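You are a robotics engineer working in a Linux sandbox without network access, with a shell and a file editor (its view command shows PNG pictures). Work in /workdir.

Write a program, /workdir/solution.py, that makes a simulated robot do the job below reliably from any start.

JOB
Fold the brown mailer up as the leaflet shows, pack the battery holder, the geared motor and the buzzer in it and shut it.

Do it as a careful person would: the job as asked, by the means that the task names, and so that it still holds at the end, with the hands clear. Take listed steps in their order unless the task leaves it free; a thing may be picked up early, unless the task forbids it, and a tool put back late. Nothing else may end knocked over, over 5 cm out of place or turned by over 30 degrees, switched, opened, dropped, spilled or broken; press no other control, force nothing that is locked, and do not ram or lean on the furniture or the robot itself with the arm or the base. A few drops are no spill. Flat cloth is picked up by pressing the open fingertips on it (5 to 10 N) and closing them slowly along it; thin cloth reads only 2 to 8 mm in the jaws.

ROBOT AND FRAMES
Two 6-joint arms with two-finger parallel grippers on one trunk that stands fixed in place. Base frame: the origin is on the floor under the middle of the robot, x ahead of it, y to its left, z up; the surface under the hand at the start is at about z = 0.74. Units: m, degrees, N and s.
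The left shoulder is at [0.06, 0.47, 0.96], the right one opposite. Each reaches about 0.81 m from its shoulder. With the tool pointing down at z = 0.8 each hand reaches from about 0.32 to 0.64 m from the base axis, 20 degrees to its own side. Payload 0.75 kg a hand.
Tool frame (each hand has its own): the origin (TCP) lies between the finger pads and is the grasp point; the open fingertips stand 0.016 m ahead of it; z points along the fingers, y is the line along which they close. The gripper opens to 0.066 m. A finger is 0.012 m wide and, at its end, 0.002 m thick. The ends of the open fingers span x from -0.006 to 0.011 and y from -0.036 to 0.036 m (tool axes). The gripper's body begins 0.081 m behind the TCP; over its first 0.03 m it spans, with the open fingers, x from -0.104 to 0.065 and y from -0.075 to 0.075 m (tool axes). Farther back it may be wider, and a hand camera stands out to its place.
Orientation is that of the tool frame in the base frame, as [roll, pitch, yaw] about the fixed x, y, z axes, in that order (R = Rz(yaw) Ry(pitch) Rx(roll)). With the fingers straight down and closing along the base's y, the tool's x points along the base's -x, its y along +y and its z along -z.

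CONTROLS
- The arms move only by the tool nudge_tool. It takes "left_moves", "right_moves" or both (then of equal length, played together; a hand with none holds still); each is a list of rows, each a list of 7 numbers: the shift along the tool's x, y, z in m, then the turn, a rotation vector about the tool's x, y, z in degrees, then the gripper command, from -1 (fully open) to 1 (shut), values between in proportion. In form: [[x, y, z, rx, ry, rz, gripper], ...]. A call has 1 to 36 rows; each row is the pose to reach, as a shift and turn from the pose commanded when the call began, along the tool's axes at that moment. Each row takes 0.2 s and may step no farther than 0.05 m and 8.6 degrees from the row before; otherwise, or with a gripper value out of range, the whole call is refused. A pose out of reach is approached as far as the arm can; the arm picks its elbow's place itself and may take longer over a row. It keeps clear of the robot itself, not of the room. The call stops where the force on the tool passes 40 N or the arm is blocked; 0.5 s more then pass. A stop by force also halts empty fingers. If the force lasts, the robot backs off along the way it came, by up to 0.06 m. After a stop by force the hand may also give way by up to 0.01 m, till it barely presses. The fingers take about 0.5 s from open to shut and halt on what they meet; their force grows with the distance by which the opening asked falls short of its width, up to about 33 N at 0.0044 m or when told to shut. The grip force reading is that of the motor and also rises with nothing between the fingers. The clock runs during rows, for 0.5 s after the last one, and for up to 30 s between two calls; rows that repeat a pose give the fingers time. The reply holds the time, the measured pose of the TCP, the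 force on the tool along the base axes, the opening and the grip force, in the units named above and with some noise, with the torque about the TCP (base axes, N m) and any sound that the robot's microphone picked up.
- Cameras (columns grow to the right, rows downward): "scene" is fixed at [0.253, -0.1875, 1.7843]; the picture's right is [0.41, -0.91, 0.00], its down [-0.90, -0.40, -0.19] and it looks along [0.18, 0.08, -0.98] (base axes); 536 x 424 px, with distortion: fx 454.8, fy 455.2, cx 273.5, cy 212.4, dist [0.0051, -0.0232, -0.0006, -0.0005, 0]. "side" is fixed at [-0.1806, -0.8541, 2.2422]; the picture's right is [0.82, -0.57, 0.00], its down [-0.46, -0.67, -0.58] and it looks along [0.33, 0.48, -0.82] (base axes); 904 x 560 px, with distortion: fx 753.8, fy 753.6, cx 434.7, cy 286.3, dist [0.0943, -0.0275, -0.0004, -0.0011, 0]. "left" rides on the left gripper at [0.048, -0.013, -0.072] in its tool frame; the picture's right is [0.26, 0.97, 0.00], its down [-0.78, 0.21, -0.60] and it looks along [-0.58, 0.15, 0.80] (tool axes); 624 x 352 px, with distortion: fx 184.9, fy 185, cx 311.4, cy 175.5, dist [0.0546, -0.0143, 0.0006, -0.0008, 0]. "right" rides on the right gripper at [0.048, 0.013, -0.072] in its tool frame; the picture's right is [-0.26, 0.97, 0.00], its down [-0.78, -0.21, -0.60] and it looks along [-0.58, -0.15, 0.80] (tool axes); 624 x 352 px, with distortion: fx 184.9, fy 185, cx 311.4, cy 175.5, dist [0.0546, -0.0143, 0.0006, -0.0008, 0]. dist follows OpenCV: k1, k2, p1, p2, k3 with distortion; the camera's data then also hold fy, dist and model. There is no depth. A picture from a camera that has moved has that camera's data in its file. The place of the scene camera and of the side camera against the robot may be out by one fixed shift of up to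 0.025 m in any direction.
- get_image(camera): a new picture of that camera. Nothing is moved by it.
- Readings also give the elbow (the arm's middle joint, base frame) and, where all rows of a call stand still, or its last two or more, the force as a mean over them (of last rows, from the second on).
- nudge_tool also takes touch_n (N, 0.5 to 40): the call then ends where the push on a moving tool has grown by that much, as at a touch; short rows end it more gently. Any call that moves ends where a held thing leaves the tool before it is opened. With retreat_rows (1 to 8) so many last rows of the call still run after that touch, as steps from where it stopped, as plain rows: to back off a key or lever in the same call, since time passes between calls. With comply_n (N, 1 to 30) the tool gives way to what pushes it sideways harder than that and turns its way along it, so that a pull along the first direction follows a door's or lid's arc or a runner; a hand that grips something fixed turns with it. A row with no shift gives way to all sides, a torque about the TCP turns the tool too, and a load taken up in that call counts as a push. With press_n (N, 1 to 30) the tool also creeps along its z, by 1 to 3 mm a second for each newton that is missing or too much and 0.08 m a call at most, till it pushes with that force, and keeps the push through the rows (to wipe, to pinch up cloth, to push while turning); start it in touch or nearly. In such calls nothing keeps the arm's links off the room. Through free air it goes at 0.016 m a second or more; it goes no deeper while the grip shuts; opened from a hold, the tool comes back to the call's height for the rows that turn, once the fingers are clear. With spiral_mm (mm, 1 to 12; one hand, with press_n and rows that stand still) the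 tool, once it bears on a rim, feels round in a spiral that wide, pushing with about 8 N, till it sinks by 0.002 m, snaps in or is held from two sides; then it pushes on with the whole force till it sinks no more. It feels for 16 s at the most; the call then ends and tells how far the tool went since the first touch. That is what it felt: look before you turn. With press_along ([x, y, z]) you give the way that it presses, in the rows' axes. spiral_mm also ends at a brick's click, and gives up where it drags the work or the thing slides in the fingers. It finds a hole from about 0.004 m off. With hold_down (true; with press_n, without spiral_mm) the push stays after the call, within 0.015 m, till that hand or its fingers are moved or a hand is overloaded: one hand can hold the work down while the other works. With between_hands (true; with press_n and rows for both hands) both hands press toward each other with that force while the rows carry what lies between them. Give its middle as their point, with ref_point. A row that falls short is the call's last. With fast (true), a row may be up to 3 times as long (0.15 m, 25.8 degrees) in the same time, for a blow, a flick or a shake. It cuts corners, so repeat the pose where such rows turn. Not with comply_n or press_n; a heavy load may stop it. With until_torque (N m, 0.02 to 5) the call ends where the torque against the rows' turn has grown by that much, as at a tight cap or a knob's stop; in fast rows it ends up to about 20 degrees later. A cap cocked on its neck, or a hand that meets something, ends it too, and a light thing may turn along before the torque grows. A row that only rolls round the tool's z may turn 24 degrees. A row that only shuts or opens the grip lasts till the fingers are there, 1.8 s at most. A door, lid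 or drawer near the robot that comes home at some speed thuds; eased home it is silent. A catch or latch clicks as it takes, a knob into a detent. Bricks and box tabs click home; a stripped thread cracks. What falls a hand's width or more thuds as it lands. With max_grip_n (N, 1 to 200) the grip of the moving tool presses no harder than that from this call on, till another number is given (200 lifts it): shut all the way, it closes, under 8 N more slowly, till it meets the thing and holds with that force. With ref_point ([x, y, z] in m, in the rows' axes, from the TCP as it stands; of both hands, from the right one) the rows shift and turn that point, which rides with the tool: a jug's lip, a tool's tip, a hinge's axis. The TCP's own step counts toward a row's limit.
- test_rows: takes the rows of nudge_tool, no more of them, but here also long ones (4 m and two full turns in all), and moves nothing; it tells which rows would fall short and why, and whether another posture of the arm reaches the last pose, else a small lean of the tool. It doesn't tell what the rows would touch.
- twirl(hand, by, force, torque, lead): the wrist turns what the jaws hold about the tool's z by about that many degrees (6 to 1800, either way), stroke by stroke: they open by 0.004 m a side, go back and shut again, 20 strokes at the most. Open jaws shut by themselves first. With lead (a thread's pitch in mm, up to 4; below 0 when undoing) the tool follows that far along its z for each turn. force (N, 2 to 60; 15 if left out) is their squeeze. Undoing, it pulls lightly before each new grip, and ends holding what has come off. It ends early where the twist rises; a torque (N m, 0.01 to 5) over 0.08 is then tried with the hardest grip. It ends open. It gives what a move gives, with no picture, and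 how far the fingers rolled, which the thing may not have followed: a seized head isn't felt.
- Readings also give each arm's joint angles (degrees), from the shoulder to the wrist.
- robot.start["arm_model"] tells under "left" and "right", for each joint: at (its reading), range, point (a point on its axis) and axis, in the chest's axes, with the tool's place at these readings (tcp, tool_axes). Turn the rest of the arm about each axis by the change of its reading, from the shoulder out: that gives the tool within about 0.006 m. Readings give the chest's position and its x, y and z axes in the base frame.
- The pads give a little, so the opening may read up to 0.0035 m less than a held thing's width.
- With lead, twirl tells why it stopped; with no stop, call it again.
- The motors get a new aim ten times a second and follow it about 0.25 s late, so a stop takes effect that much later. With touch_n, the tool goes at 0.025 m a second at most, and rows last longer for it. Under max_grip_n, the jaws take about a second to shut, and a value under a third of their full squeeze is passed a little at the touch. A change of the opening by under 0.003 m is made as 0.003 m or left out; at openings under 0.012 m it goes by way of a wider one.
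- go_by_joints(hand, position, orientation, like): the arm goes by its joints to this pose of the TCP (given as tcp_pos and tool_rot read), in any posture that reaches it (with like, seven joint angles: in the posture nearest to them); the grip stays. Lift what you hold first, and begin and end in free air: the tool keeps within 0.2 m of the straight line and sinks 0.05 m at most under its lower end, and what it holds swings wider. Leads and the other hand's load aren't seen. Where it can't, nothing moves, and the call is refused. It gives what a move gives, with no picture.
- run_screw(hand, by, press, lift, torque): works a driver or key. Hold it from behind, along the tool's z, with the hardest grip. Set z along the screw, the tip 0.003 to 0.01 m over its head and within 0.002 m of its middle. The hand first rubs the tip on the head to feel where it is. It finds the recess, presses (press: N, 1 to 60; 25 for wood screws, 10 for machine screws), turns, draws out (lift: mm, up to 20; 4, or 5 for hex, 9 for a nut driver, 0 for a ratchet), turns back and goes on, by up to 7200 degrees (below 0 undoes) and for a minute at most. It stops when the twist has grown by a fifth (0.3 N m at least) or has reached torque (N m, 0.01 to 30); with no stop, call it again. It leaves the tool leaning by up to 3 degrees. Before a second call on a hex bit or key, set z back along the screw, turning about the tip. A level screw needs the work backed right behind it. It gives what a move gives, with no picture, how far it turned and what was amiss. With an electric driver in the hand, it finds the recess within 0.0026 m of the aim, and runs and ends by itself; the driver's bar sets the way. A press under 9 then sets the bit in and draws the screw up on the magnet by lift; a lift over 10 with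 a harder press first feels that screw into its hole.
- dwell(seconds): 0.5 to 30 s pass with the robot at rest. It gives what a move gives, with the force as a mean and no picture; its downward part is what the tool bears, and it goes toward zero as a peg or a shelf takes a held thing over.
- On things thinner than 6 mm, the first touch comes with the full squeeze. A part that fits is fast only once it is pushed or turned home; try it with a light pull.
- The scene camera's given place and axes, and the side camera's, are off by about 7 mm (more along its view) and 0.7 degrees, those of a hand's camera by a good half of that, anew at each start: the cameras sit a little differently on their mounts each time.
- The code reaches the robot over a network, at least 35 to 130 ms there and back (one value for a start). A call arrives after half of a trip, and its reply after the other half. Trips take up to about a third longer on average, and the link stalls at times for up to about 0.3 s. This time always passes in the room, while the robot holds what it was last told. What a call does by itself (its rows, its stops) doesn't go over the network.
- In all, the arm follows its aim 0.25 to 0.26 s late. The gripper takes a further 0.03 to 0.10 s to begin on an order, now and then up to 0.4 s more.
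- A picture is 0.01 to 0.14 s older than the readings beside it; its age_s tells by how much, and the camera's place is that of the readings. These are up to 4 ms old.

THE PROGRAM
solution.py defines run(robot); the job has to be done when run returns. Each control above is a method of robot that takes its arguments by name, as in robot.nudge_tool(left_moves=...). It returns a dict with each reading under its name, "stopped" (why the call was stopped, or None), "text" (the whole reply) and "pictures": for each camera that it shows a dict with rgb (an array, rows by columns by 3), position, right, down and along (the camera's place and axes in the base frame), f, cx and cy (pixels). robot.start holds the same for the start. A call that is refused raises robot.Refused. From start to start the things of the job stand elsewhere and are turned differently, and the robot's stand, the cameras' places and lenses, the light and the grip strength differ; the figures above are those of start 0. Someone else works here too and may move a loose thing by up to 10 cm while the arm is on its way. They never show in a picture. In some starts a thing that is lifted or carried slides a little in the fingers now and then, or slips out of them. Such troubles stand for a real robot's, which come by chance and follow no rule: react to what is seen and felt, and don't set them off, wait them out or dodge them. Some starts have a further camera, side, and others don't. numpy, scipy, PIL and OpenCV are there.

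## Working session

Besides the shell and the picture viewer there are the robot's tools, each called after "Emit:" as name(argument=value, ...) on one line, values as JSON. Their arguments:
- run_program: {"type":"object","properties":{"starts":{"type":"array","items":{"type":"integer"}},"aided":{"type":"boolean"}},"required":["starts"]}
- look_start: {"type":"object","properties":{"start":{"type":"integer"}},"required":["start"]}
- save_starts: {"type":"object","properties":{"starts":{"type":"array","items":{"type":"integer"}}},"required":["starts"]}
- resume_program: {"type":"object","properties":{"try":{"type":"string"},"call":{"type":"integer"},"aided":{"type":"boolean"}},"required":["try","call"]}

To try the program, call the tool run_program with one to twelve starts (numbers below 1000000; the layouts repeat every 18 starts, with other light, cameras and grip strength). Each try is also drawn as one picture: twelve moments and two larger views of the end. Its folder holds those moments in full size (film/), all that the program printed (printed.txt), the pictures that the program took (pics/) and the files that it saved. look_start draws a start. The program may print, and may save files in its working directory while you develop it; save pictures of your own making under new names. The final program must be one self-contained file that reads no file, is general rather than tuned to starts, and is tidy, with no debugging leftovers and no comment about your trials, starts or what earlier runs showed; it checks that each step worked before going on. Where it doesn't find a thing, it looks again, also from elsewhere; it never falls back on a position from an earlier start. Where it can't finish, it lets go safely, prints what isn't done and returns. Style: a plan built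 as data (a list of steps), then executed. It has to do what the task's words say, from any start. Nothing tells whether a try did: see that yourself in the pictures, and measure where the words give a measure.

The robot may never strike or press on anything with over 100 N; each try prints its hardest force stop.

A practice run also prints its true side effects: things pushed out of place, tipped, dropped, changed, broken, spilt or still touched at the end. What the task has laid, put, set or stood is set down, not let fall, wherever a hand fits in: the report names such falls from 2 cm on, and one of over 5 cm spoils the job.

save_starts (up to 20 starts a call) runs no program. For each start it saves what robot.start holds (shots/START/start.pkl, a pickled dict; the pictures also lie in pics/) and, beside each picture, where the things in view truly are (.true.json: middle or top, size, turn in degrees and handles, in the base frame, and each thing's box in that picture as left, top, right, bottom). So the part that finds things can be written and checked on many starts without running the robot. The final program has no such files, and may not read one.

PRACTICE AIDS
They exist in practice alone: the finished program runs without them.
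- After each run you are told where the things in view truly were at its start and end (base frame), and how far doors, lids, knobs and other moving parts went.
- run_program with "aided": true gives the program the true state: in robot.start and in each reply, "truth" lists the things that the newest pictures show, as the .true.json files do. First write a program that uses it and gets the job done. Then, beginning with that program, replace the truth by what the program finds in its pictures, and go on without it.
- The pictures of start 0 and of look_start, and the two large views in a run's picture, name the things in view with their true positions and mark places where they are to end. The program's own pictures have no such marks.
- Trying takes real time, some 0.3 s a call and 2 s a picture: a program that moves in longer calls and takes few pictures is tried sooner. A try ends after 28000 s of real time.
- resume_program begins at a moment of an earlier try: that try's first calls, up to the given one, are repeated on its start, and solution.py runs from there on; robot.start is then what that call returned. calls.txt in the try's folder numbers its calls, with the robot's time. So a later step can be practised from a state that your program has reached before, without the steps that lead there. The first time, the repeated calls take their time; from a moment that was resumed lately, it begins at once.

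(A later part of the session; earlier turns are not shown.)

```bash
cd /workdir && cat dev/kin.py dev/cam.py dev/blank.py dev/fing.py dev/arm.py dev/cal0.py
```

```text
import numpy as np
from scipy.spatial.transform import Rotation as Rot
HANDS = ('left', 'right')
def rx(a):
    c, s = np.cos(a), np.sin(a); return np.array([[1, 0, 0], [0, c, -s], [0, s, c]])
def ry(a):
    c, s = np.cos(a), np.sin(a); return np.array([[c, 0, s], [0, 1, 0], [-s, 0, c]])
def rz(a):
    c, s = np.cos(a), np.sin(a); return np.array([[c, -s, 0], [s, c, 0], [0, 0, 1]])
def pose(R=None, p=(0, 0, 0)):
    T = np.eye(4)
    if R is not None: T[:3, :3] = R
    T[:3, 3] = p
    return T
def inv(T): return pose(T[:3, :3].T, -T[:3, :3].T @ T[:3, 3])
def apply(T, P): return np.asarray(P, float) @ T[:3, :3].T + T[:3, 3]
def rotvec(R): return Rot.from_matrix(R).as_rotvec()
def exp6(v): return pose(Rot.from_rotvec(v[3:]).as_matrix(), v[:3])
def log6(T): return np.r_[T[:3, 3], rotvec(T[:3, :3])]
def unit(v):
    v = np.asarray(v, float); return v / np.linalg.norm(v)
def from_rpy(p, rpy): return pose(Rot.from_euler('xyz', rpy, degrees=True).as_matrix(), p)
SHOULDER = {'left': np.array([0.06, 0.47, 0.96]), 'right': np.array([0.06, -0.47, 0.96])}
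UPPER, FORE, HAND = np.array([0.06, 0, 0.3]), 0.3, 0.1997
Q_LO = np.radians([-175, -104, 2, -175, -105, -175]); Q_HI = np.radians([175, 70, 178, 175, 126, 175])
def chain(h, q):
    """frames after each joint (own joint convention, same for both arms)"""
    R1 = rz(q[0]); R2 = R1 @ ry(q[1]); p0 = SHOULDER[h]
    p1 = p0 + R2 @ UPPER; R3 = R2 @ ry(q[2]); R4 = R3 @ rz(q[3])
    p2 = p1 + R3[:, 2] * FORE; R5 = R4 @ ry(q[4]); R6 = R5 @ rz(q[5])
    return [pose(R1, p0), pose(R2, p0), pose(R3, p1), pose(R4, p2), pose(R5, p2), pose(R6, p2 + R6[:, 2] * HAND)]
def fk(h, q): return chain(h, q)[-1]
def ik(h, T, near=None, flip=None):
    w = T[:3, 3] - T[:3, 2] * HAND - SHOULDER[h]
    a = np.linalg.norm(UPPER); off = np.arctan2(UPPER[0], UPPER[2]); d = np.linalg.norm(w)
    if d >= a + FORE: return None
    q1 = np.arctan2(w[1], w[0])
    q2 = np.arctan2(np.hypot(w[0], w[1]), w[2]) - np.arccos(np.clip((a * a + d * d - FORE ** 2) / (2 * a * d), -1, 1)) - off
    q3 = np.pi - np.arccos(np.clip((a * a + FORE ** 2 - d * d) / (2 * a * FORE), -1, 1)) + off
    M = (rz(q1) @ ry(q2 + q3)).T @ T[:3, :3]
    sols = []
    for s in (1, -1):
        q5 = s * np.arccos(np.clip(M[2, 2], -1, 1))
        sols.append(np.array([q1, q2, q3, np.arctan2(s * M[1, 2], s * M[0, 2]), q5, np.arctan2(s * M[2, 1], -s * M[2, 0])]))
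    if flip is not None: return sols[flip]
    if near is None: return sols[0]
    for q in sols: q[3:] = near[3:] + (q[3:] - near[3:] + np.pi) % (2 * np.pi) - np.pi
    return min(sols, key=lambda q: np.abs(q - near).sum())
def q_read(h, a):
    a = np.radians(np.delete(np.array(a, float), 2))
    return a * (np.array([-1, 1, 1, -1, 1, -1]) if h == 'left' else 1)
import cv2
class View:
    def __init__(s, pic):
        s.rgb = np.asarray(pic['rgb']); s.f = np.array([pic['f'], pic.get('fy', pic['f'])]); s.c = np.array([pic['cx'], pic['cy']])
        s.dist = np.array(pic.get('dist', np.zeros(5)), float)
        U, _, V = np.linalg.svd(np.c_[pic['right'], pic['down'], pic['along']])
        s.given = pose(U @ V, pic['position']); s.T = s.given.copy(); s.h, s.w = s.rgb.shape[:2]
    def pixel(s, X):
        z = np.maximum(X[..., 2], 1e-4); x, y = X[..., 0] / z, X[..., 1] / z
        k1, k2, p1, p2, k3 = s.dist; r2 = np.minimum(x * x + y * y, 4.2); g = 1 + r2 * (k1 + r2 * (k2 + r2 * k3))
        return np.stack([x * g + 2 * p1 * x * y + p2 * (r2 + 2 * x * x), y * g + p1 * (r2 + 2 * y * y) + 2 * p2 * x * y], -1) * s.f + s.c
    def project(s, P, T=None): return s.pixel(apply(inv(s.T if T is None else T), P))
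    def rays(s, uv):
        K = np.array([[s.f[0], 0, s.c[0]], [0, s.f[1], s.c[1]], [0, 0, 1]])
        xy = cv2.undistortPointsIter(np.asarray(uv, float).reshape(-1, 1, 2), K, s.dist, None, None, (cv2.TERM_CRITERIA_COUNT, 30, 0)).reshape(-1, 2)
        return np.c_[xy, np.ones(len(xy))]
    def on_plane(s, uv, z):
        d = s.rays(uv) @ s.T[:3, :3].T
        return s.T[:3, 3] + d * ((z - s.T[2, 3]) / d[:, 2])[:, None]
    def plan(s, img, B, xs, ys, z=0.0):
        X, Y = np.meshgrid(xs, ys); uv = s.project(apply(B, np.stack([X, Y, np.full_like(X, z)], -1))).astype(np.float32)
        return cv2.remap(img, uv[..., 0], uv[..., 1], cv2.INTER_LINEAR)
HALF_OUTLINE = np.array([[12, -127], [95, -127], [95, -124.5], [124, -124], [148, -111.5], [148, -65], [148, -60], [165.5, -60], [166.3, -57], [240, -53], [240, 53], [166.3, 57], [165.5, 60], [148, 60], [148, 65], [148, 111.5], [124, 124], [100, 124.5], [100, 132.5], [113, 141], [128, 156], [144, 180], [144.3, 213], [87, 236], [81.5, 242], [81.5, 288], [77, 298], [66, 303], [0, 303]]) * 1e-3
NO_EDGE = (1, 5, 7, 9, 11, 13, 17, 23)
HALF_LINES = np.array([[0, -59, 88, -59], [0, 59, 88, 59], [0, 127, 80, 127], [0, 241, 76, 241], [95, -120, 95, -66], [95, 66, 95, 120], [87.5, 137, 87.5, 230], [98.3, -15, 98.3, 15],
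                       [90.5, 21, 90.5, 41], [90.5, -41, 90.5, -21], [100, 61, 143, 61], [100, -61, 143, -61]]) * 1e-3
def blank_marks(step=0.005):
    """points along the blank's outline (with outward normals) and along its dark lines"""
    P, N, K = [], [], []
    def add(a, b, sign, kind):
        n = int(np.linalg.norm(b - a) / step); t = unit(b - a)
        for k in range(n):
            P.append(a + (b - a) * (k + 0.5) / n); N.append(sign * np.array([t[1], -t[0]])); K.append(kind)
    for m in (1, -1):
        H = HALF_OUTLINE * [m, 1]
        for i in range(len(H) - 1):
            if i not in NO_EDGE: add(H[i], H[i + 1], m, i)
        add(np.array([0.24 * m, -0.018]), np.array([0.24 * m, 0.018]), m, 9)
        for i, l in enumerate(HALF_LINES * [m, 1, m, 1]): add(l[:2], l[2:], m, 100 + i)
    return np.array(P), np.array(N), np.array(K)
def brownness(rgb):
    f = cv2.GaussianBlur(rgb.astype(np.float32), (0, 0), 0.7)
    return (f[..., 0] - f[..., 2]) / (f.sum(-1) + 30), f.mean(-1)
def sample(img, uv):
    uv = uv.astype(np.float32)
    return cv2.remap(img, uv[..., 0], uv[..., 1], cv2.INTER_LINEAR, borderMode=cv2.BORDER_CONSTANT, borderValue=np.nan)
def peak(score, ss, reach):
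    k = np.clip(np.argmax(score * (1 - 0.3 * np.abs(ss) / (reach + 1)), 1), 1, len(ss) - 2); i = np.arange(len(k))
    a0, a1, a2 = score[i, k - 1], score[i, k], score[i, k + 1]
    ok = (a0 > 0) & (a2 > 0) & (a1 >= a0) & (a1 >= a2)
    return ss[k] + 0.5 * (ss[1] - ss[0]) * (a0 - a2) / np.minimum(a0 - 2 * a1 + a2, -1e-6), np.where(ok, a1, 0)
def find_marks(v, C, reach, feat, marks):
    """C: camera pose in the blank's frame; returns model points, picture normals and found pixels"""
    br, lum = feat; EP, EN, K = marks; line = K >= 100
    z = np.where((((C[:2, 3] - EP) * EN).sum(1) > 0) & ~line, 0.0, 0.003)
    P = np.c_[EP, z]; X = apply(inv(C), P); uv = v.pixel(X)
    t = v.project(P + 0.001 * np.c_[-EN[:, 1], EN[:, 0], 0 * z], C) - uv; t /= np.linalg.norm(t, axis=1)[:, None] + 1e-9
    n = np.c_[t[:, 1], -t[:, 0]]; mm = (n * (v.project(P + 0.001 * np.c_[EN, 0 * z], C) - uv)).sum(1)
    n *= np.sign(mm)[:, None]; mm = np.abs(mm)
    ss = np.arange(-reach, reach + 0.01, 0.5); G = uv[:, None] + ss[None, :, None] * n[:, None]; N = n[:, None]; Tn = t[:, None]
    floor = 0.4 * np.percentile(lum, 85)
    step = sample(br, G - 1.5 * N) - sample(br, G + 1.5 * N)
    clear = np.minimum(sample(lum, G - 3.5 * N), sample(lum, G + 3.5 * N)) > floor
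    d1, a1 = peak(np.where(clear & np.isfinite(step), step, -1), ss, reach)
    W = np.clip(4 * mm, 2.5, 12)[:, None, None] * N
    L = lambda G: (sample(lum, G) + sample(lum, G + 2 * Tn) + sample(lum, G - 2 * Tn)) / 3
    la, lb, lc = L(G - W), L(G + W), (L(G) + L(G + 0.2 * W) + L(G - 0.2 * W)) / 3
    ridge = 1 - 2 * lc / (la + lb + 1)
    clear = (np.minimum(la, lb) > floor) & (np.abs(la - lb) < 0.2 * la) & (np.minimum(sample(br, G - W), sample(br, G + W)) > 0.6 * np.percentile(br, 95))
    d2, a2 = peak(np.where(clear & np.isfinite(ridge), ridge, -1), ss, reach)
    ok = np.where(line, (a2 > 0.035) & (mm > 0.35), a1 > 0.05) & (X[:, 2] > 0.02) & (np.hypot(X[:, 0], X[:, 1]) < 2.05 * X[:, 2])
    return P[ok], n[ok], (uv + np.where(line, d2, d1)[:, None] * n)[ok], np.nonzero(ok)[0], mm[ok]
def register(v, C0, reaches=(24, 16, 10, 6, 4, 3, 3), prior=(0.01, 0.06), marks=None):
    feat = brownness(v.rgb); marks = marks or blank_marks(); x = np.zeros(6); W = np.repeat(1 / np.array(prior), 3)
    for reach in reaches:
        P, n, uv, idx, mm = find_marks(v, C0 @ exp6(x), reach, feat, marks)
        if len(P) < 10: return None
        res = lambda x: ((v.project(P, C0 @ exp6(x)) - uv) * n).sum(1)
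        for it in range(4):
            r = res(x); J = np.stack([(res(x + e) - r) / 1e-5 for e in 1e-5 * np.eye(6)], 1)
            sc = np.hypot(max(reach / 5, 0.5), 0.3 * mm); w = 1 / (1 + (r / sc) ** 2) / sc ** 2 / 3
            H = J.T @ (J * w[:, None]); x = x - np.linalg.solve(H + np.diag(W ** 2), J.T @ (w * r) + W ** 2 * x)
    r = res(x)
    return dict(C=C0 @ exp6(x), H=H, r=r, P=P, n=n, uv=uv, idx=idx, x=x, mm=mm)
TIP_A, TIP_B = np.array([0.0083, 0.0019, 0.0153]), np.array([-0.0014, 0.0, 0.0153])
def finger_marks(width):
    """points on the fingers' outline in the tool frame, the outline's direction there and a point inside"""
    da, db, ex = np.array([0.2, 0.44, -1]), np.array([-0.35, 0.1, -1]), np.array([1., 0, 0])
    steps = np.arange(0.003, 0.03, 0.003)
    lines = [(TIP_A + t * da, da) for t in steps] + [(TIP_B + t * db, db) for t in steps] + [(TIP_B + t * ex, ex) for t in (0.0025, 0.004, 0.0055, 0.007)]
    inside = (TIP_A + TIP_B + 0.02 * (da + db)) / 2
    P = np.array([(p + [0, width / 2, 0]) * [1, s, 1] for s in (1, -1) for p, d in lines])
    D = np.array([d * [1, s, 1] for s in (1, -1) for p, d in lines])
    I = np.array([(inside + [0, width / 2, 0]) * [1, s, 1] for s in (1, -1) for p, d in lines])
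    return P, D, I
def find_fingers(v, M, width, reach):
    P, D, I = finger_marks(width); uv = v.project(P, M); t = v.project(P + 0.001 * D, M) - uv
    n = np.c_[t[:, 1], -t[:, 0]] / np.linalg.norm(t, axis=1)[:, None]; n *= np.sign((n * (uv - v.project(I, M))).sum(1))[:, None]
    lum = cv2.GaussianBlur(v.rgb.mean(-1).astype(np.float32), (0, 0), 0.6); bright = np.percentile(lum, 85)
    ss = np.arange(-reach, reach + 0.01, 0.5); N = n[:, None]; G = uv[:, None] + ss[None, :, None] * N
    step = (sample(lum, G + N) - sample(lum, G - N)) / bright
    clear = (sample(lum, G - 2.5 * N) < 0.45 * bright) & (sample(lum, G + 2.5 * N) > 0.55 * bright)
    d, a = peak(np.where(clear & np.isfinite(step), step, -1), ss, reach); ok = a > 0.12
    return P[ok], n[ok], (uv + d[:, None] * n)[ok]
def solve(res, x, sigma, x0, scale, rounds=4):
    """robust least squares with a Gaussian prior; returns the solution and its information matrix"""
    W = 1 / np.asarray(sigma, float) ** 2
    for k in range(rounds):
        r = res(x)
        if k % 2 == 0: J = np.stack([(res(x + e) - r) / 1e-6 for e in 1e-6 * np.eye(len(x))], 1)
        w = 1 / (1 + (r / scale) ** 2); H = J.T @ (J * w[:, None])
        x = x - np.linalg.solve(H + np.diag(W), J.T @ (w * r) + W * (x - x0))
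    return x, H
TABLE = 0.74
def tool_pose(p, z, x_hint):
    z = unit(z); x = np.asarray(x_hint, float); x = unit(x - z * (x @ z))
    return pose(np.c_[x, np.cross(z, x), z], p)
def flat(x, y, yaw): return pose(rz(yaw), [x, y, TABLE])
def gravity(h, q):
    c = chain(h, q)
    masses = [(1, 0.8, apply(c[1], [0.02, 0, 0.21])), (2, 0.32, apply(c[2], [0, 0, 0.1])), (3, 0.41, apply(c[2], [0, 0, 0.25])), (4, 0.115, apply(c[4], [0, 0, 0.04])), (5, 0.85, apply(c[5], [-0.015, 0, -0.105]))]
    out = np.zeros(6)
    for j, k in ((1, 1), (2, 1), (3, 2), (4, 1)):
        a = c[j][:3, k]
        out[j] = sum(9.81 * m * ((p - c[j][:3, 3]) @ [a[1], -a[0], 0]) for i, m, p in masses if i >= j)
    return out
SAG = np.radians([0, 0.14, 0.11, 0.55, 0.15, 0]); PLAY = np.radians([0.12, 0.1, 0.42, 0.18, 0.2, 0.22]); PLAY_LOAD = np.radians([0, 0.075, 0, 0, 0, 0])
CAL_SIGMA = np.r_[[0.003] * 3, [0.005] * 3, [0.005] * 3, [0.008] * 3, [0.015] * 3, [0.06] * 3]
class Arm:
    def __init__(s, h, start):
        s.h = h; s.x = np.zeros(18); s.grip = -1.0; s.views = []; s.fingers = []
        s.q = q_read(h, start[h + '_joint angles']); s.take(start)
        s.mount0 = inv(s.read) @ View(start['pictures'][h]).given
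        s.q_cmd = s.q.copy(); s.q_aim = s.q.copy(); s.side = np.zeros(6); s.bias = np.zeros(6); s.cmd = s.read.copy()
    def take(s, r):
        s.read = from_rpy(r[s.h + '_tcp_pos'], r[s.h + '_tool_rot']); s.width = r[s.h + '_grip_width']
        q = q_read(s.h, r[s.h + '_joint angles']); fine = ik(s.h, s.read, q)
        s.q = fine if fine is not None and np.abs(fine - q).max() < 0.02 else q
        s.force = np.array(r[s.h + '_ft_force'])
    def tool(s, q=None, x=None):
        x = s.x if x is None else x; S = pose(p=SHOULDER[s.h])
        return S @ exp6(x[:6]) @ inv(S) @ fk(s.h, (s.q if q is None else q) + x[12:])
    def mount(s, x=None): return s.mount0 @ exp6((s.x if x is None else x)[6:12])
    def joints(s, T, near):
        S = pose(p=SHOULDER[s.h]); q = ik(s.h, S @ inv(exp6(s.x[:6])) @ inv(S) @ T, near + s.x[12:])
        return None if q is None else q - s.x[12:]
    def aim(s): return s.tool(s.q_aim)
    def order(s, q):
        """the motor command that brings the joints from their last aim to q against weight and friction"""
        s.side = np.clip(s.side + (q - s.q_aim) / np.radians(0.1), -1, 1); s.q_aim = q; g = gravity(s.h, q)
        s.q_cmd = q - SAG * g + (PLAY + PLAY_LOAD * np.abs(g)) * s.side + s.bias
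        return fk(s.h, s.q_cmd)
def calibrate(arms, B, views):
    """fits both arms' joint zeros, stands and camera mounts, and the blank's place, to the registered views"""
    def res(x):
        Bx = B @ pose(rz(x[38]), [x[36], x[37], 0]); out = []
        for i, a in enumerate(arms):
            xa = x[18 * i:18 * i + 18]; M = a.mount(xa)
            out += [L @ log6(inv(Bx @ C) @ a.tool(q, xa) @ M) for h, q, C, L in views if h == a.h]
            out += [((v.project(P, M) - uv) * n).sum(1) for v, P, n, uv in a.fingers]
        return np.concatenate(out)
    x = np.r_[arms[0].x, arms[1].x, 0, 0, 0]
    for scale in (30, 2.5): x, H = solve(res, x, np.r_[CAL_SIGMA, CAL_SIGMA, 0.015, 0.015, 0.03], np.zeros(39), scale)
    arms[0].x, arms[1].x = x[:18], x[18:36]
    return B @ pose(rz(x[38]), [x[36], x[37], 0]), res(x)
def whiten(H): return np.linalg.inv(np.linalg.cholesky(np.linalg.inv(H + np.eye(6)) + np.diag([0.0004 ** 2] * 3 + [0.002 ** 2] * 3)))
class Trouble(Exception): pass
class Rig:
    def __init__(s, robot):
        s.robot = robot; s.arm = {h: Arm(h, robot.start) for h in HANDS}; s.reply = robot.start
    def take(s, r):
        s.reply = r
        for a in s.arm.values(): a.take(r)
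    def jump(s, h, q):
        a = s.arm[h]; T = a.order(q)
        s.take(s.robot.go_by_joints(hand=h, position=T[:3, 3].tolist(), orientation=Rot.from_matrix(T[:3, :3]).as_euler('xyz', degrees=True).tolist(), like=np.insert(np.degrees(q * q_read(h, [np.degrees(1)] * 7)), 2, 0).tolist()))
        a.cmd = T
    def play(s, paths, grips=None, **kw):
        """paths: joint aims, one a row, for one or both hands"""
        n = max(len(p) for p in paths.values()); grips = grips or {}
        for i in range(0, n, 36):
            moves = {}
            for h, p in paths.items():
                a = s.arm[h]; a.grip = grips.get(h, a.grip); back = inv(a.cmd); rows = []
                for q in (list(p) + [p[-1]] * n)[:n][i:i + 36]:
                    a.cmd = a.order(q); v = log6(back @ a.cmd); rows.append(np.r_[v[:3], np.degrees(v[3:]), a.grip].tolist())
                moves[h + '_moves'] = rows
            s.take(s.robot.nudge_tool(**moves, **kw))
            if s.reply['stopped']: raise Trouble(s.reply['stopped'])
    def track(s, h, poses, step=0.02, turn=5.0):
        """joint aims along straight lines through the poses"""
        a = s.arm[h]; q = a.q_aim; A = a.aim(); out = []
        for T in poses:
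            d = T[:3, 3] - A[:3, 3]; w = rotvec(A[:3, :3].T @ T[:3, :3])
            n = int(max(np.linalg.norm(d) / step, np.degrees(np.linalg.norm(w)) / turn)) + 1
            for k in range(1, n + 1):
                q = a.joints(pose(A[:3, :3] @ Rot.from_rotvec(w * k / n).as_matrix(), A[:3, 3] + d * k / n), q)
                if q is None or (q < Q_LO + 0.02).any() or (q > Q_HI - 0.02).any(): raise Trouble('the %s hand cannot reach its aim %s' % (h, q if q is None else np.degrees(q)))
                out.append(q)
            A = T
        return out
    def move(s, h, poses, step=0.02, grip=None, **kw):
        s.play({h: s.track(h, poses, step)}, None if grip is None else {h: grip}, **kw)
    def swing(s, h, q):
        a = s.arm[h]; Q = [a.q_aim + (q - a.q_aim) * t for t in np.linspace(0, 1, 21)]; T = [fk(h, x) for x in Q]
        d = np.array([log6(inv(A) @ B) for A, B in zip(T[:-1], T[1:])])
        n = int(20 * max(np.linalg.norm(d[:, :3], axis=1).max() / 0.032, np.degrees(np.linalg.norm(d[:, 3:], axis=1).max()) / 6.5)) + 1
        return [a.q_aim + (q - a.q_aim) * k / n for k in range(1, n + 1)]
    def settle(s, h, tol=0.0008, tries=4):
        a = s.arm[h]
        for k in range(tries):
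            if np.linalg.norm(a.tool()[:3, 3] - a.aim()[:3, 3]) < tol: return
            e = a.q_aim - a.q; big = np.abs(e) > np.radians([0.06, 0.06, 0.08, 0.2, 0.12, 0.4])
            turn = big & (np.sign(e) * a.side < 0.5)
            a.side = np.where(big, np.sign(e), a.side); a.bias = a.bias + np.where(big & ~turn, 0.9 * e, 0)
            s.play({h: [a.q_aim] * 2})
    def look(s, cam):
        r = s.robot.get_image(camera=cam); v = View(r['pictures'][cam])
        if cam in HANDS:
            a = s.arm[cam]; q = ik(cam, v.given @ inv(a.mount0), a.q); v.q = a.q if q is None else q
            v.T = a.tool(v.q) @ a.mount()
        return v
SIDE = {'left': 1, 'right': -1}
def park_q(rig, h): return rig.arm[h].joints(tool_pose([0.3, 0.47 * SIDE[h], 1.05], [0, 0, -1], [-1, 0, 0]), np.radians([0, 0, 100, 0, 80, 0]))
LOOKS = [(10, 90, 0, 0.02, 0.08), (40, 60, 50, 0.06, 0.08), (50, 100, 100, 0.0, 0.1), (15, 130, 60, 0.0, 0.02), (45, 110, -20, 0.08, 0.06), (40, 25, -50, 0.1, 0.06), (15, 0, -80, 0.04, 0.08), (50, 70, 0, 0.0, 0.03)]
def look_pose(rig, h, B, tilt, az, roll, ahead, aside):
    a = rig.arm[h]; sg = SIDE[h]; t, az, roll = np.radians([tilt, -sg * az, -sg * roll])
    R = rz(az) @ ry(-t) @ rz(-az) @ rz(roll) @ np.diag([-1., 1, -1])
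    d = R @ unit([-0.3, 0, 0.95]); spot = B[:3, 3] + [ahead, sg * aside, 0]
    p = spot - d * 0.18 / max(-d[2], 0.7) - R @ a.mount0[:3, 3]; p[2] = max(p[2], TABLE + 0.09); p[0] = max(p[0], 0.3)
    for k in range(30):
        q = a.joints(pose(R, p), np.radians([-sg * 40, 20, 80, 0, 70, 0]))
        if q is not None and (q > Q_LO + 0.1).all() and (q < Q_HI - 0.1).all() and q[2] > 0.5: return q
        p[:2] += 0.015 * unit((SHOULDER[h] - p)[:2])
def fit_fingers(a, v):
    x = a.x[6:12].copy()
    for reach in (24, 16, 10, 6, 3):
        P, n, uv = find_fingers(v, a.mount0 @ exp6(x), a.width, reach)
        if len(P) < 8: return
        x, H = solve(lambda x: ((v.project(P, a.mount0 @ exp6(x)) - uv) * n).sum(1), x, CAL_SIGMA[6:12], np.zeros(6), reach / 4)
    r = ((v.project(P, a.mount0 @ exp6(x)) - uv) * n).sum(1)
    if 0: print('fingers', len(P), np.abs(r).max().round(2), (x[:3] * 1e3).round(1), np.degrees(x[3:]).round(2))
    if (np.abs(r) < 0.7).sum() >= 36 and len(a.fingers) < 2: a.fingers.append((v, P, n, uv)); a.x[6:12] = x
def survey(rig, B):
    views = []; arms = [rig.arm[h] for h in HANDS]
    for h in HANDS: rig.jump(h, park_q(rig, h))
    for h in HANDS:
        for spec in LOOKS:
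            q = look_pose(rig, h, B, *spec); a = rig.arm[h]
            rig.play({h: rig.swing(h, q) + [q] * 2}); v = rig.look(h)
            if len(a.fingers) < 2: fit_fingers(a, v); v.T = a.tool(v.q) @ a.mount()
            f = register(v, inv(B) @ v.T)
            good = 0 if f is None else (np.abs(f['r']) < 1.2).sum()
            if 0: print(h, np.degrees(q).round(), good, len(f['r']), (f['x'][:3] * 1e3).round(1), np.degrees(f['x'][3:]).round(1))
            if good >= 60 and good > 0.75 * len(f['r']):
                views.append((h, v.q, f['C'], whiten(f['H'])))
                if len(views) % 2: B, r = calibrate(arms, B, views)
        rig.play({h: rig.swing(h, park_q(rig, h))})
    B, r = calibrate(arms, B, views)
    print('res', r.std().round(2), np.abs(r).max().round(1), B[:2, 3], np.degrees(np.arctan2(B[1, 0], B[0, 0])))
    for a in arms[:0]: print((a.x.reshape(6, 3) * np.array([1e3, 57.3, 1e3, 57.3, 57.3, 57.3])[:, None]).round(1).ravel())
    return B
```

```bash
cd /workdir && cat dev/harness.py dev/util.py dev/move.py dev/card.py dev/track.py
```

```text
import pickle, os, time
DRY=False
np.set_printoptions(precision=1, suppress=True, linewidth=200)
class Spy:
    def __init__(s, robot, n=0): s.r = robot; s.n = n; s.start = robot.start; s.Refused = robot.Refused; s.truth = {}; s.log = []; s.rig = None
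    def __getattr__(s, name):
        def f(**kw):
            r = getattr(s.r, name)(**kw); s.n += 1
            if name == 'get_image': pickle.dump((r['pictures'][kw['camera']], r.get('truth')), open('p%03d_%s.pkl' % (s.n, kw['camera']), 'wb'))
            if name == 'get_image': s.truth = {t['name'].replace('brown mailer ', ''): t for t in r.get('truth', [])}
            if name == 'nudge_tool' and getattr(s, 'rig', None):
                s.log.append({h: dict(n=s.n, cmd=a.q_cmd.copy(), aim=a.q_aim.copy(), side=a.side.copy(), pos=r[h + '_tcp_pos'], rot=r[h + '_tool_rot'], q=r[h + '_joint angles'], f=r[h + '_ft_force'], m=r[h + '_torque']) for h, a in s.rig.arm.items()}); pickle.dump(s.log, open('log.pkl', 'wb'))
            open('texts.txt','a').write('[%d] %s\n'%(s.n,r['text']))
            for l in r['text'].split('\n'):
                if any(w in l for w in ('sound','heard','click','short','reach','itself','stopped')): print('   [%d] %s' % (s.n, l[:300]))
            return r
        return f
def checkpoint(rig, name, **state):
    import sys, types
    m = types.ModuleType(__name__); m.__dict__.update(globals()); sys.modules[__name__] = m
    spy = rig.robot; rig.robot = None
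    pickle.dump((rig, spy.n, state), open('ck_%s.pkl' % name, 'wb')); rig.robot = spy
    print('CHECKPOINT', name, 'call', spy.n)
class _U(pickle.Unpickler):
    def find_class(s, m, n): return globals()[n] if n in globals() and not m.startswith(('numpy', 'scipy')) else super().find_class(m, n)
def restore(robot, path):
    rig, n, state = _U(open(path, 'rb')).load(); rig.robot = Spy(robot, n); rig.robot.rig = rig
    return rig, state
SHORT = {'front wall': 'F', 'back wall': 'Bk', 'lid': 'lid', 'tuck flap': 'tuck'}
def short(n): return SHORT.get(n) or ''.join(w[0] for w in n.split()).upper()
def show(rig, tag, cams=('scene',), B=None, quiet=False):
    T = {}
    for c in cams: rig.look(c); T.update(rig.robot.truth)
    m = T.get('brown mailer'); s = ''
    if m: s = 'M%s %s t%s' % (m['centre'], m['yaw'], m['tilt'])
    seen=rig.robot.__dict__.setdefault('seen',{}); new={n:t['now'] for n,t in sorted(T.items()) if 'now' in t and abs(t['now']-seen.get(n,0))>0.9}
    if not quiet: seen.update(new); print('[%d] %s:' % (rig.robot.n, tag), s if s!=seen.get('M') else '', ' '.join('%s=%.0f' % (short(n), t) for n, t in new.items())); seen['M']=s or seen.get('M')
    return T
def truthB(tr):
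    m = [t for t in tr if t['name'] == 'brown mailer'][0]
    return flat(m['centre'][0], m['centre'][1], np.radians(m['yaw']))
def true_angles(T):
    ren={'front wall':'front','back wall':'back','tuck flap':'tuck'}
    return {ren.get(n,n.replace(' wall top',' top').replace(' wall','').replace(' lid wing',' wing')):t['now'] for n,t in T.items() if 'now' in t}
def overlay(v,T,F,g):
    im=v.rgb[...,::-1].copy()
    for i,n in enumerate(NAMES):
        O=PANELS[n][3]; O=np.concatenate([np.linspace(a,b,8) for a,b in zip(O,np.roll(O,-1,0))]); X=apply(inv(T)@F[i],np.c_[O,0*O[:,0]+MID]); uv=v.pixel(X); ok=(X[:,2]>0.01)&(np.hypot(X[:,0],X[:,1])<2.05*X[:,2])
        for k in range(len(O)-1):
            if ok[k] and ok[k+1]: cv2.line(im,tuple((uv[k]*8).astype(int).tolist()),tuple((uv[k+1]*8).astype(int).tolist()),(255,0,0),1,cv2.LINE_AA,3)
    if g:
        r=((v.project(moved(F,g['panel'],g['p']),T)-g['uv'])*g['n']).sum(1)
        for u,e,s in zip(g['uv'],r,g['sigma']): cv2.circle(im,tuple(u.round().astype(int).tolist()),1,(0,255,0) if abs(e)<2.2*s else (0,0,255),-1)
    if im.shape[1]!=624:
        c=v.project(F[0][:3,3][None]+[0,0,0.03],T)[0]; im=cv2.warpAffine(im,np.array([[.6,0,c[0]-187],[0,.6,c[1]-115]]),(624,352),flags=cv2.WARP_INVERSE_MAP|cv2.INTER_CUBIC)
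    return im
def gauge(rig):
    if not hasattr(rig,'G'):
        import json
        _,_,st=_U(open('/workdir/runs/005_start14/ck_cal.pkl','rb')).load()
        rig.G=st['B']@inv(truthB(json.load(open('/workdir/shots/14/pics/000_scene.true.json'))['things']))
    return rig.G
def cheat(rig,tag,cams=('side',),quiet=False):
    T=show(rig,tag,cams,quiet=quiet)
    if 'brown mailer' in T: rig.B=gauge(rig)@truthB(T.values()); rig.ang={**getattr(rig,'ang',{}),**true_angles(T)}
    return T
def state(rig,h,finger=None): return '%s F%s'%(tip_of(rig,h,work(rig.B),finger)*1e3,felt(rig.arm[h]))
def rel(rig,h,name,finger=None):
    W=work(rig.B); p=apply(W,tip_of(rig,h,W,finger)*[OWN[h],1,1]); return apply(inv(rig.B@frames(rig.ang)[name]),p)*1e3
def tip_pose(B,p,z,x,off):
    T=B@tool_pose(p,z,x); return T@pose(p=-np.array(off))
def relocate(rig,h,B):
    v=rig.look(h); f=register(v,inv(B)@v.T,reaches=(16,10,6,4,3),prior=(0.004,0.01)); L=whiten(f['H'])
    D=lambda x:B@pose(rz(x[2]),[x[0],x[1],0])
    x,_=solve(lambda x:L@log6(inv(D(x)@f['C'])@v.T),np.zeros(3),[0.05,0.05,0.2],np.zeros(3),100)
    print('reloc',x[:2]*1e3,np.degrees(x[2]).round(2),len(f['r']),(abs(f['r'])<1.2).sum()); return D(x)
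from collections import namedtuple
TABLE = 0.74; OPEN = 0.066; TIP = np.array([0.0035, 0, 0.0153]); OWN = {'left': -1, 'right': 1}; OTHER = {'left': 'right', 'right': 'left'}
X_, Y_, Z_ = np.eye(3)
def sind(a): return np.sin(np.radians(a))
def cosd(a): return np.cos(np.radians(a))
def way(az, el): return np.array([cosd(el) * cosd(az), cosd(el) * sind(az), -sind(el)])
Stop = namedtuple('Stop', 'T width push')
def stop(h, B, p, z, x, w=0.0, finger=None, push=(0, 0, 0)):
    """a fingertip's place, the tool's axes, the opening and the force to exert, in the box frame with X toward the hand's own side"""
    m = np.array([OWN[h], 1, 1]); T = tool_pose(m * p, m * z, m * np.asarray(x, float)); off = TIP.copy()
    if finger is not None: off[1] = np.sign(T[:3, 1] @ (m * finger)) * (w / 2 + 0.001)
    T = B @ T @ pose(p=-off); F = B[:3, :3] @ (m * push)
    return Stop(T, w, np.r_[F, np.cross(T[:3, :3] @ off, F)])
def jacobian(h, q):
    c = chain(h, q); axes = [c[j][:3, k] for j, k in enumerate((2, 1, 1, 2, 1, 2))]
    return np.array([np.r_[np.cross(a, c[5][:3, 3] - T[:3, 3]), a] for a, T in zip(axes, c)]).T
GIVE = np.radians([0.75, 0.15, 0.16, 0.8, 0.35, 2.0])
def order(a, q, push):
    load = jacobian(a.h, q).T @ push; g = gravity(a.h, q); want = q + GIVE * load
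    a.side = np.clip(a.side + (want - getattr(a, 'want', a.q_aim)) / np.radians(0.1), -1, 1); a.q_aim, a.want, a.push = q, want, push
    a.q_cmd = want - SAG * g + (PLAY + PLAY_LOAD * np.abs(g)) * a.side + a.bias
    return fk(a.h, a.q_cmd)
def felt(a):
    load = (a.want - a.q) / GIVE; W = GIVE / np.radians([0.15, 0.25, 0.25, 0.3, 0.25, 1.0]); J = jacobian(a.h, a.q)[:3].T
    return np.linalg.lstsq(J * W[:, None], load * W, rcond=None)[0]
def tip_of(rig, h, B, finger=None):
    a = rig.arm[h]; m = np.array([OWN[h], 1, 1]); T = inv(B) @ a.tool(); off = TIP.copy()
    if finger is not None: off[1] = np.sign(T[:3, 1] @ (m * finger)) * (a.width / 2 + 0.001)
    return m * apply(T, off)
def balls(a, q, w):
    """the hand and forearm as balls"""
    T = a.tool(q); c = chain(a.h, q + a.x[12:]); out = []
    for s in (1, -1):
        out += [(0.0035 - 0.075 * t, s * (w / 2 + 0.001 + 0.27 * t), 0.0153 - t, 0.005 + 0.2 * t) for t in (0.005, 0.02, 0.04, 0.06, 0.074)]
    out += [(x, y, z, 0.02) for x in (-0.015, 0.015) for y in (-0.055, -0.02, 0.02, 0.055) for z in (-0.1, -0.125)]
    out += [(-0.08, 0, -0.105, 0.027), (-0.05, 0, -0.125, 0.025), (0.048, 0, -0.09, 0.022), (0, 0, -0.16, 0.04), (0, 0, -0.2, 0.045)]
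    out = np.array(out); P = apply(T, out[:, :3]); e, wr = c[2][:3, 3], c[3][:3, 3]
    return np.r_[P, [wr + (e - wr) * t for t in (0.2, 0.4, 0.6, 0.8, 1)]], np.r_[out[:, 3], [0.04] * 5]
def gaps(rig, qs, ws):
    b = {h: balls(rig.arm[h], qs[h], ws[h]) for h in HANDS}; (P, r), (Q, u) = b['left'], b['right']
    hands = (np.linalg.norm(P[:, None] - Q[None], axis=2) - r[:, None] - u[None]).min()
    P, r = np.r_[P, Q], np.r_[r, u]; body = r > 0.0199
    deck = (np.hypot(np.maximum(P[:, 0] - 0.176, 0), np.maximum(np.abs(P[:, 2] - 0.88) - 0.025, 0)) - r).min()
    return np.array([hands, deck, (P[body, 2] - r[body] - TABLE).min()])
def now_row(a): return np.r_[a.q_aim, (1 - a.grip) / 2 * OPEN, getattr(a, 'push', np.zeros(6))]
def line(a, q, A, T, n):
    """joint aims for n even steps from pose A to T; the hand rolls the long way round where the short one passes its limit"""
    d = T[:3, 3] - A[:3, 3]; lean = Rot.align_vectors([T[:3, 2]], [A[:3, 2]])[0].as_rotvec(); out = []
    roll = rotvec((Rot.from_rotvec(lean).as_matrix() @ A[:3, :3]).T @ T[:3, :3])[2]; share = np.arange(1, n + 1) / n
    for k in share:
        q = a.joints(pose(Rot.from_rotvec(lean * k).as_matrix() @ A[:3, :3] @ rz(roll * k), A[:3, 3] + d * k), q)
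        if q is None: raise Trouble('the %s hand cannot reach its aim' % a.h)
        out.append(q)
    out = np.array(out); out[:, 5] -= share * 2 * np.pi * np.round(q[5] / (2 * np.pi))
    if (out < Q_LO + 0.02).any() or (out > Q_HI - 0.02).any(): raise Trouble('the %s hand cannot reach its aim %s' % (a.h, np.degrees(out[-1])))
    return out
def rows_for(rig, h, stops, step, turn=6.0):
    a = rig.arm[h]; q = a.q_aim; e0 = now_row(a)[6:]; out = []
    for T, w, push in stops:
        A = a.tool(q); e = np.r_[w, push]; first = rotvec(A[:3, :3].T @ a.tool(line(a, q, A, T, 8)[0])[:3, :3])
        n = int(max(np.linalg.norm(T[:3, 3] - A[:3, 3]) / step, 8 * np.degrees(np.linalg.norm(first)) / turn, abs(w - e0[0]) / 0.02, np.linalg.norm(e[1:4] - e0[1:4]) / 4)) + 1
        for k, q in enumerate(line(a, q, A, T, n), 1): out.append(np.r_[q, e0 + (e - e0) * k / n])
        e0 = e
    return np.array(out)
def run_rows(rig, paths, **kw):
    n = max(len(p) for p in paths.values()); now = {h: now_row(rig.arm[h]) for h in HANDS}
    paths = {h: np.stack([np.interp(np.arange(1, n + 1) / n * len(p), np.arange(len(p) + 1), c) for c in np.r_[[now[h]], p].T], 1) for h, p in paths.items()}
    for i in range(0, n, 36):
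        moves = {}
        for h, p in paths.items():
            a = rig.arm[h]; back = inv(a.cmd); rows = []
            for row in p[i:i + 36]:
                a.cmd = order(a, row[:6], row[7:]); v = log6(back @ a.cmd); a.grip = float(np.clip(1 - 2 * row[6] / OPEN, -1, 1)); rows.append(np.r_[v[:3], np.degrees(v[3:]), a.grip].tolist())
            moves[h + '_moves'] = rows
        rig.take(rig.robot.nudge_tool(**moves, **kw))
        if rig.reply['stopped'] or 'out of reach' in rig.reply['text']: raise Trouble(rig.reply['stopped'] or 'short')
def go(rig, h, stops, step=0.01, **kw): run_rows(rig, {h: rows_for(rig, h, stops, step)}, **kw)
def both(rig, stops, step=0.01, **kw): run_rows(rig, {h: rows_for(rig, h, s, step) for h, s in stops.items()}, **kw)
def fly(rig, stops):
    for h in stops: rig.arm[h].bias = np.zeros(6)
    both(rig, {h: s if isinstance(s, list) else [s] for h, s in stops.items()}, 0.03)
def settle(rig, h, tol=0.0008, tries=4):
    a = rig.arm[h]
    for k in range(tries):
        if np.linalg.norm(a.tool()[:3, 3] - a.aim()[:3, 3]) < tol: return
        e = a.q_aim - a.q; big = np.abs(e) > np.radians([0.06, 0.06, 0.08, 0.2, 0.12, 0.4])
        turn = big & (np.sign(e) * a.side < 0.5)
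        a.side = np.where(big, np.sign(e), a.side); a.bias = a.bias + np.where(big & ~turn, 0.9 * e, 0)
        run_rows(rig, {h: np.array([now_row(a)] * 2)})
def wait(rig, t): rig.take(rig.robot.dwell(seconds=t))
MID = 0.0015
def panels():
    """name: (parent, a point of the crease, the way the panel lies from it, outline), all in the flat blank"""
    both = lambda half: np.r_[half, (np.array(half) * [-1, 1])[::-1]]
    P = {'base': (None, (0, 0), (0, 0), both([(98.3, -59), (98.3, 59)])),
         'front': ('base', (0, -59), (0, -1), both([(3, -116.5), (9, -121), (11, -127), (95, -127), (95, -59)])),
         'back': ('base', (0, 59), (0, 1), both([(95, 59), (95, 127)])),
         'lid': ('back', (0, 127), (0, 1), both([(87.5, 127), (87.5, 241)])),
         'tuck': ('lid', (0, 241), (0, 1), both([(81.5, 241), (81.5, 288), (77, 298), (66, 303)]))}
    ear = np.array([(95, 62), (145, 62), (148, 65), (148, 111.5), (124, 124), (95, 124.5)])
    half = {'outer': ('base', 98.3, [(98.3, -60), (166.3, -60), (166.3, 60), (98.3, 60)]),
            'top': ('outer', 166.3, [(166.3, -57), (173.2, -57), (173.2, 57), (166.3, 57)]),
            'inner': ('top', 173.2, [(173.2, -57), (240, -53), (240, 53), (173.2, 57)]),
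            'front ear': ('front', 95, (ear * [1, -1])[::-1]), 'back ear': ('back', 95, ear),
            'wing': ('lid', 87.5, [(87.5, 130), (100, 132.5), (113, 141), (128, 156), (144, 180), (144.3, 213), (87.5, 236)])}
    for h, s in OWN.items():
        for name, (parent, x, outline) in half.items():
            P[h + ' ' + name] = (h + ' ' + parent if parent in half else parent, (s * x, 0), (s, 0), (np.array(outline) * [s, 1])[::s])
    return {n: (parent, np.r_[np.array(at) * 1e-3, MID], np.cross(np.r_[way, 0], [0, 0, 1.]), np.array(outline) * 1e-3) for n, (parent, at, way, outline) in P.items()}
PANELS = panels()
def frames(angles):
    """where each panel of the flat blank goes in the box frame, for these crease angles in degrees"""
    out = {}
    for name, (parent, at, axis, outline) in PANELS.items():
        R = Rot.from_rotvec(axis * np.radians(angles.get(name, 0.0))).as_matrix()
        out[name] = out[parent] @ pose(R, at - R @ at) if parent else np.eye(4)
    return out
def on(name, angles, x, y, lift=0.0):
    """a point of a panel, lift outside its outer face; sides are given as the right one"""
    return apply(frames(angles)[name], [x, y, -lift])
NAMES = list(PANELS); HINGES = NAMES[1:]
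def lineage(name): return [name] + lineage(PANELS[name][0]) if name != 'base' else []
CARRIES = np.array([[j in lineage(n) for j in HINGES] for n in NAMES])
def card_marks(step=0.005):
    """points along the panels' outlines and dark lines: panel, place in the flat blank, normal, and the crease that a line marks"""
    out = []
    def add(name, a, b, line):
        n = int(np.linalg.norm(b - a) / step); t = unit(b - a)
        out.extend((NAMES.index(name), *(a + (b - a) * (k + 0.5) / n), t[1], -t[0], line) for k in range(n))
    for name, (parent, at, axis, outline) in PANELS.items():
        for a, b in zip(outline, np.roll(outline, -1, 0)): add(name, a, b, -1)
        if parent and 'top' not in name and 'inner' not in name:
            ends = outline[np.abs(np.cross(np.c_[outline, 0 * outline[:, 0] + MID] - at, axis)[:, 2]) < 1e-4]; a, b = ends[0], ends[-1]
            add(name, a + (b - a) * (0.36 if 'outer' in name else 0.06), b + (a - b) * (0.36 if 'outer' in name else 0.06), NAMES.index(name))
    for x in (-0.0905, 0.0905):
        for y in (-0.041, 0.021): add('base', np.array([x, y]), np.array([x, y + 0.0201]), 0)
    out = np.array(out); tab = (np.abs(out[:, 1]) > 0.239) & (np.abs(out[:, 2]) > 0.018); out = out[~tab]
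    return out[:, 0].astype(int), out[:, 1:3], out[:, 3:5], out[:, 5].astype(int)
MARKS = card_marks()
LABEL = np.full((700, 700), -1, np.int16)
for i, name in enumerate(NAMES): cv2.fillPoly(LABEL, [np.round((PANELS[name][3] * 1e3 + 350) * 8).astype(np.int32)], i, shift=3)
def cast(F, eye, D):
    """the nearest panel along each ray, and how many ray lengths away it is"""
    first = np.full(len(D), -1); near = np.full(len(D), np.inf)
    for i, T in enumerate(F):
        o = (eye - T[:3, 3]) @ T[:3, :3]; d = D @ T[:3, :3]; t = (MID - o[2]) / (d[:, 2] + 1e-12)
        k = np.clip(np.round((o[:2] + t[:, None] * d[:, :2]) * 1e3 + 350), 0, 699).astype(int)
        hit = (LABEL[k[:, 1], k[:, 0]] == i) & (t > 0) & (t < near); first[hit] = i; near[hit] = t[hit]
    return first, near
def placed(B, angles): return np.array([B @ T for T in frames(angles).values()])
def moved(F, panel, p): return np.einsum('nij,nj->ni', F[panel, :3, :3], p) + F[panel, :3, 3]
def find_card(v, T, F, angles, reach):
    """seeks each visible mark of the card near its expected pixel; T is the camera's pose"""
    if not hasattr(v, 'feat'): v.feat = brownness(v.rgb)
    br, lum = v.feat; panel, p, normal, line = MARKS; eye = T[:3, 3]; zero = 0 * p[:, 0]
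    e = np.einsum('nji,nj->ni', F[panel, :3, :3], eye - F[panel, :3, 3]) - np.c_[p, zero + MID]
    far = ((e[:, :2] * normal).sum(1) > 0) & (line < 0)
    p = np.c_[p, np.where((e[:, 2] > 0) != far, 2 * MID, 0)]; P = moved(F, panel, p); X = apply(inv(T), P); uv = v.pixel(X)
    flat_line = np.array([abs(angles.get(n, 0)) < 12 for n in NAMES] + [True])[line] & ((line < 0) | (e[:, 2] > 0))
    ok = flat_line & (X[:, 2] > 0.02) & (np.hypot(X[:, 0], X[:, 1]) < 2.0 * X[:, 2]) & (uv > 4).all(1) & (uv < [v.w - 5, v.h - 5]).all(1)
    ok &= np.abs(e[:, 2]) > 0.1 * np.linalg.norm(e, axis=1)
    if not ok.any(): return None
    panel, p, normal, line, P, uv = (a[ok] for a in (panel, p, normal, line, P, uv)); zero = 0 * p[:, 0]
    t = v.project(moved(F, panel, p + 0.001 * np.c_[-normal[:, 1], normal[:, 0], zero]), T) - uv; t /= np.linalg.norm(t, axis=1)[:, None] + 1e-9
    n = np.c_[t[:, 1], -t[:, 0]]; mm = (n * (v.project(moved(F, panel, p + 0.001 * np.c_[normal, zero]), T) - uv)).sum(1); n *= np.sign(mm)[:, None]
    scale = v.f[0] * 0.001 / np.linalg.norm(P - eye, axis=1); off = (2.5 + 2.5 * scale)[:, None] * n
    (inside, _), (outside, depth) = (cast(F, eye, v.rays(uv + k * off) @ T[:3, :3].T) for k in (-1, 1))
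    bent = np.abs((F[panel, :3, 2] * F[outside, :3, 2]).sum(1)) < 0.9
    is_line, is_rim = (line >= 0) & (outside >= 0) & ~bent, (line < 0) & (outside < 0)
    is_step = (line < 0) & (outside >= 0) & bent & (depth > apply(inv(T), P)[:, 2] + 0.012)
    reach = max(reach * np.median(scale), 2.0); ss = np.arange(-round(reach), round(reach) + 0.01, 0.5); N, Tn = n[:, None], t[:, None]; G = uv[:, None] + ss[None, :, None] * N
    floor = 0.3 * np.percentile(lum, 85); brown = 0.55 * np.percentile(br, 97)
    L = lambda G: (sample(lum, G) + sample(lum, G + 2 * Tn) + sample(lum, G - 2 * Tn)) / 3
    rim = np.where(np.minimum(sample(lum, G - 3.5 * N), sample(lum, G + 3.5 * N)) > floor, sample(br, G - 1.5 * N) - sample(br, G + 1.5 * N), -1) / 0.05
    W = np.clip(4 * np.abs(mm), 2.5, 12)[:, None, None] * N
    la, lb, lc = L(G - W), L(G + W), (L(G) + L(G + 0.2 * W) + L(G - 0.2 * W)) / 3
    on_card = (np.minimum(la, lb) > floor) & (np.minimum(sample(br, G - W), sample(br, G + W)) > brown)
    ridge = np.where(on_card & (np.abs(la - lb) < 0.2 * la) & (np.abs(mm) > 0.35)[:, None], 1 - 2 * lc / (la + lb + 1), -1) / 0.035
    step = np.where(on_card, np.abs(np.log((L(G - 1.5 * N) + 1) / (L(G + 1.5 * N) + 1))), -1) / 0.08
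    score = np.where(is_line[:, None], ridge, np.where(is_rim[:, None], rim, step))
    d, height = peak(np.where(np.isfinite(score), score, -1), ss, reach)
    seen = (inside == panel) & (is_line | is_rim | is_step); ok = seen & (height > 1)
    lit = seen & (sample(lum, (uv - off)[None])[0] > floor) & (sample(lum, (uv + off)[None])[0] > floor)
    return dict(panel=panel[ok], p=p[ok], n=n[ok], uv=(uv + d[:, None] * n)[ok], sigma=np.hypot(0.5, np.where(is_step, 1.2, 0.3) * scale)[ok], reach=reach, expected=np.bincount(panel[lit], minlength=len(NAMES)))
def fit_card(views, B, angles, loose=None, reaches=(14, 9, 6, 4, 3), place=(0.01, 0.04), shake=(0.0007, 0.005)):
    """fits the box's place and its crease angles to the pictures; loose gives the spread, in degrees, of the uncertain creases"""
    a0 = np.array([angles.get(j, 0.0) for j in HINGES]); H = len(HINGES)
    sigma = np.r_[place[0], place[0], place[1], np.radians([(loose or {}).get(j, 1.5 if abs(angles.get(j, 0)) > 3 else 0.3) for j in HINGES]), np.tile(np.repeat(shake, 3), len(views))]
    x = np.zeros(len(sigma)); W = 1 / sigma ** 2
    def state(x):
        Bx = B @ pose(rz(x[2]), [x[0], x[1], 0]); ax = dict(zip(HINGES, a0 + np.degrees(x[3:3 + H])))
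        return Bx, ax, placed(Bx, ax), [B @ exp6(d) @ inv(B) @ v.T for v, d in zip(views, x[3 + H:].reshape(-1, 6))]
    for reach in reaches:
        Bx, ax, F, cams = state(x); found = [find_card(v, T, F, ax, reach) for v, T in zip(views, cams)]
        for it in range(3):
            Bx, ax, F, cams = state(x); info = np.zeros((len(x), len(x))); grad = np.zeros(len(x)); good = np.zeros(len(NAMES), int); expected = 0 * good
            axes = np.array([F[i + 1, :3, :3] @ PANELS[j][2] for i, j in enumerate(HINGES)]); pins = np.array([apply(F[i + 1], PANELS[j][1]) for i, j in enumerate(HINGES)])
            for k, (v, T, f) in enumerate(zip(views, cams, found)):
                if f is None: continue
                P = moved(F, f['panel'], f['p']); miss = lambda P: ((v.project(P, T) - f['uv']) * f['n']).sum(1); r = miss(P)
                g = np.stack([(miss(P + e) - r) / 1e-5 for e in 1e-5 * np.eye(3)], 1); J = np.zeros((len(P), len(x)))
                J[:, :2] = g @ B[:3, :2]; J[:, 2] = np.cross(P - Bx[:3, 3], g)[:, 2]
                J[:, 3:3 + H] = (np.cross(P[:, None] - pins, g[:, None]) * axes).sum(2) * CARRIES[f['panel']]
                J[:, 3 + H + 6 * k:9 + H + 6 * k] = -np.c_[g @ B[:3, :3], np.cross(P - B[:3, 3], g) @ B[:3, :3]]
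                s = np.maximum(f['sigma'], f['reach'] / 5); w = 1 / (1 + (r / s) ** 2) / s ** 2 / 3
                info += J.T @ (J * w[:, None]); grad += J.T @ (w * r)
                good += np.bincount(f['panel'][np.abs(r) < 2.2 * f['sigma']], minlength=len(NAMES)); expected += f['expected']
            x = x - np.linalg.solve(info + np.diag(W), grad + W * x)
    Bx, ax, F, cams = state(x); spread = np.sqrt(np.diag(np.linalg.inv(info + np.diag(W))))
    return dict(B=Bx, angles=ax, cams=cams, found=found, good=dict(zip(NAMES, good)), expected=dict(zip(NAMES, expected)), shift=x[:3], place=spread[:3], spread=dict(zip(HINGES, np.degrees(spread[3:]))), info=info)
```

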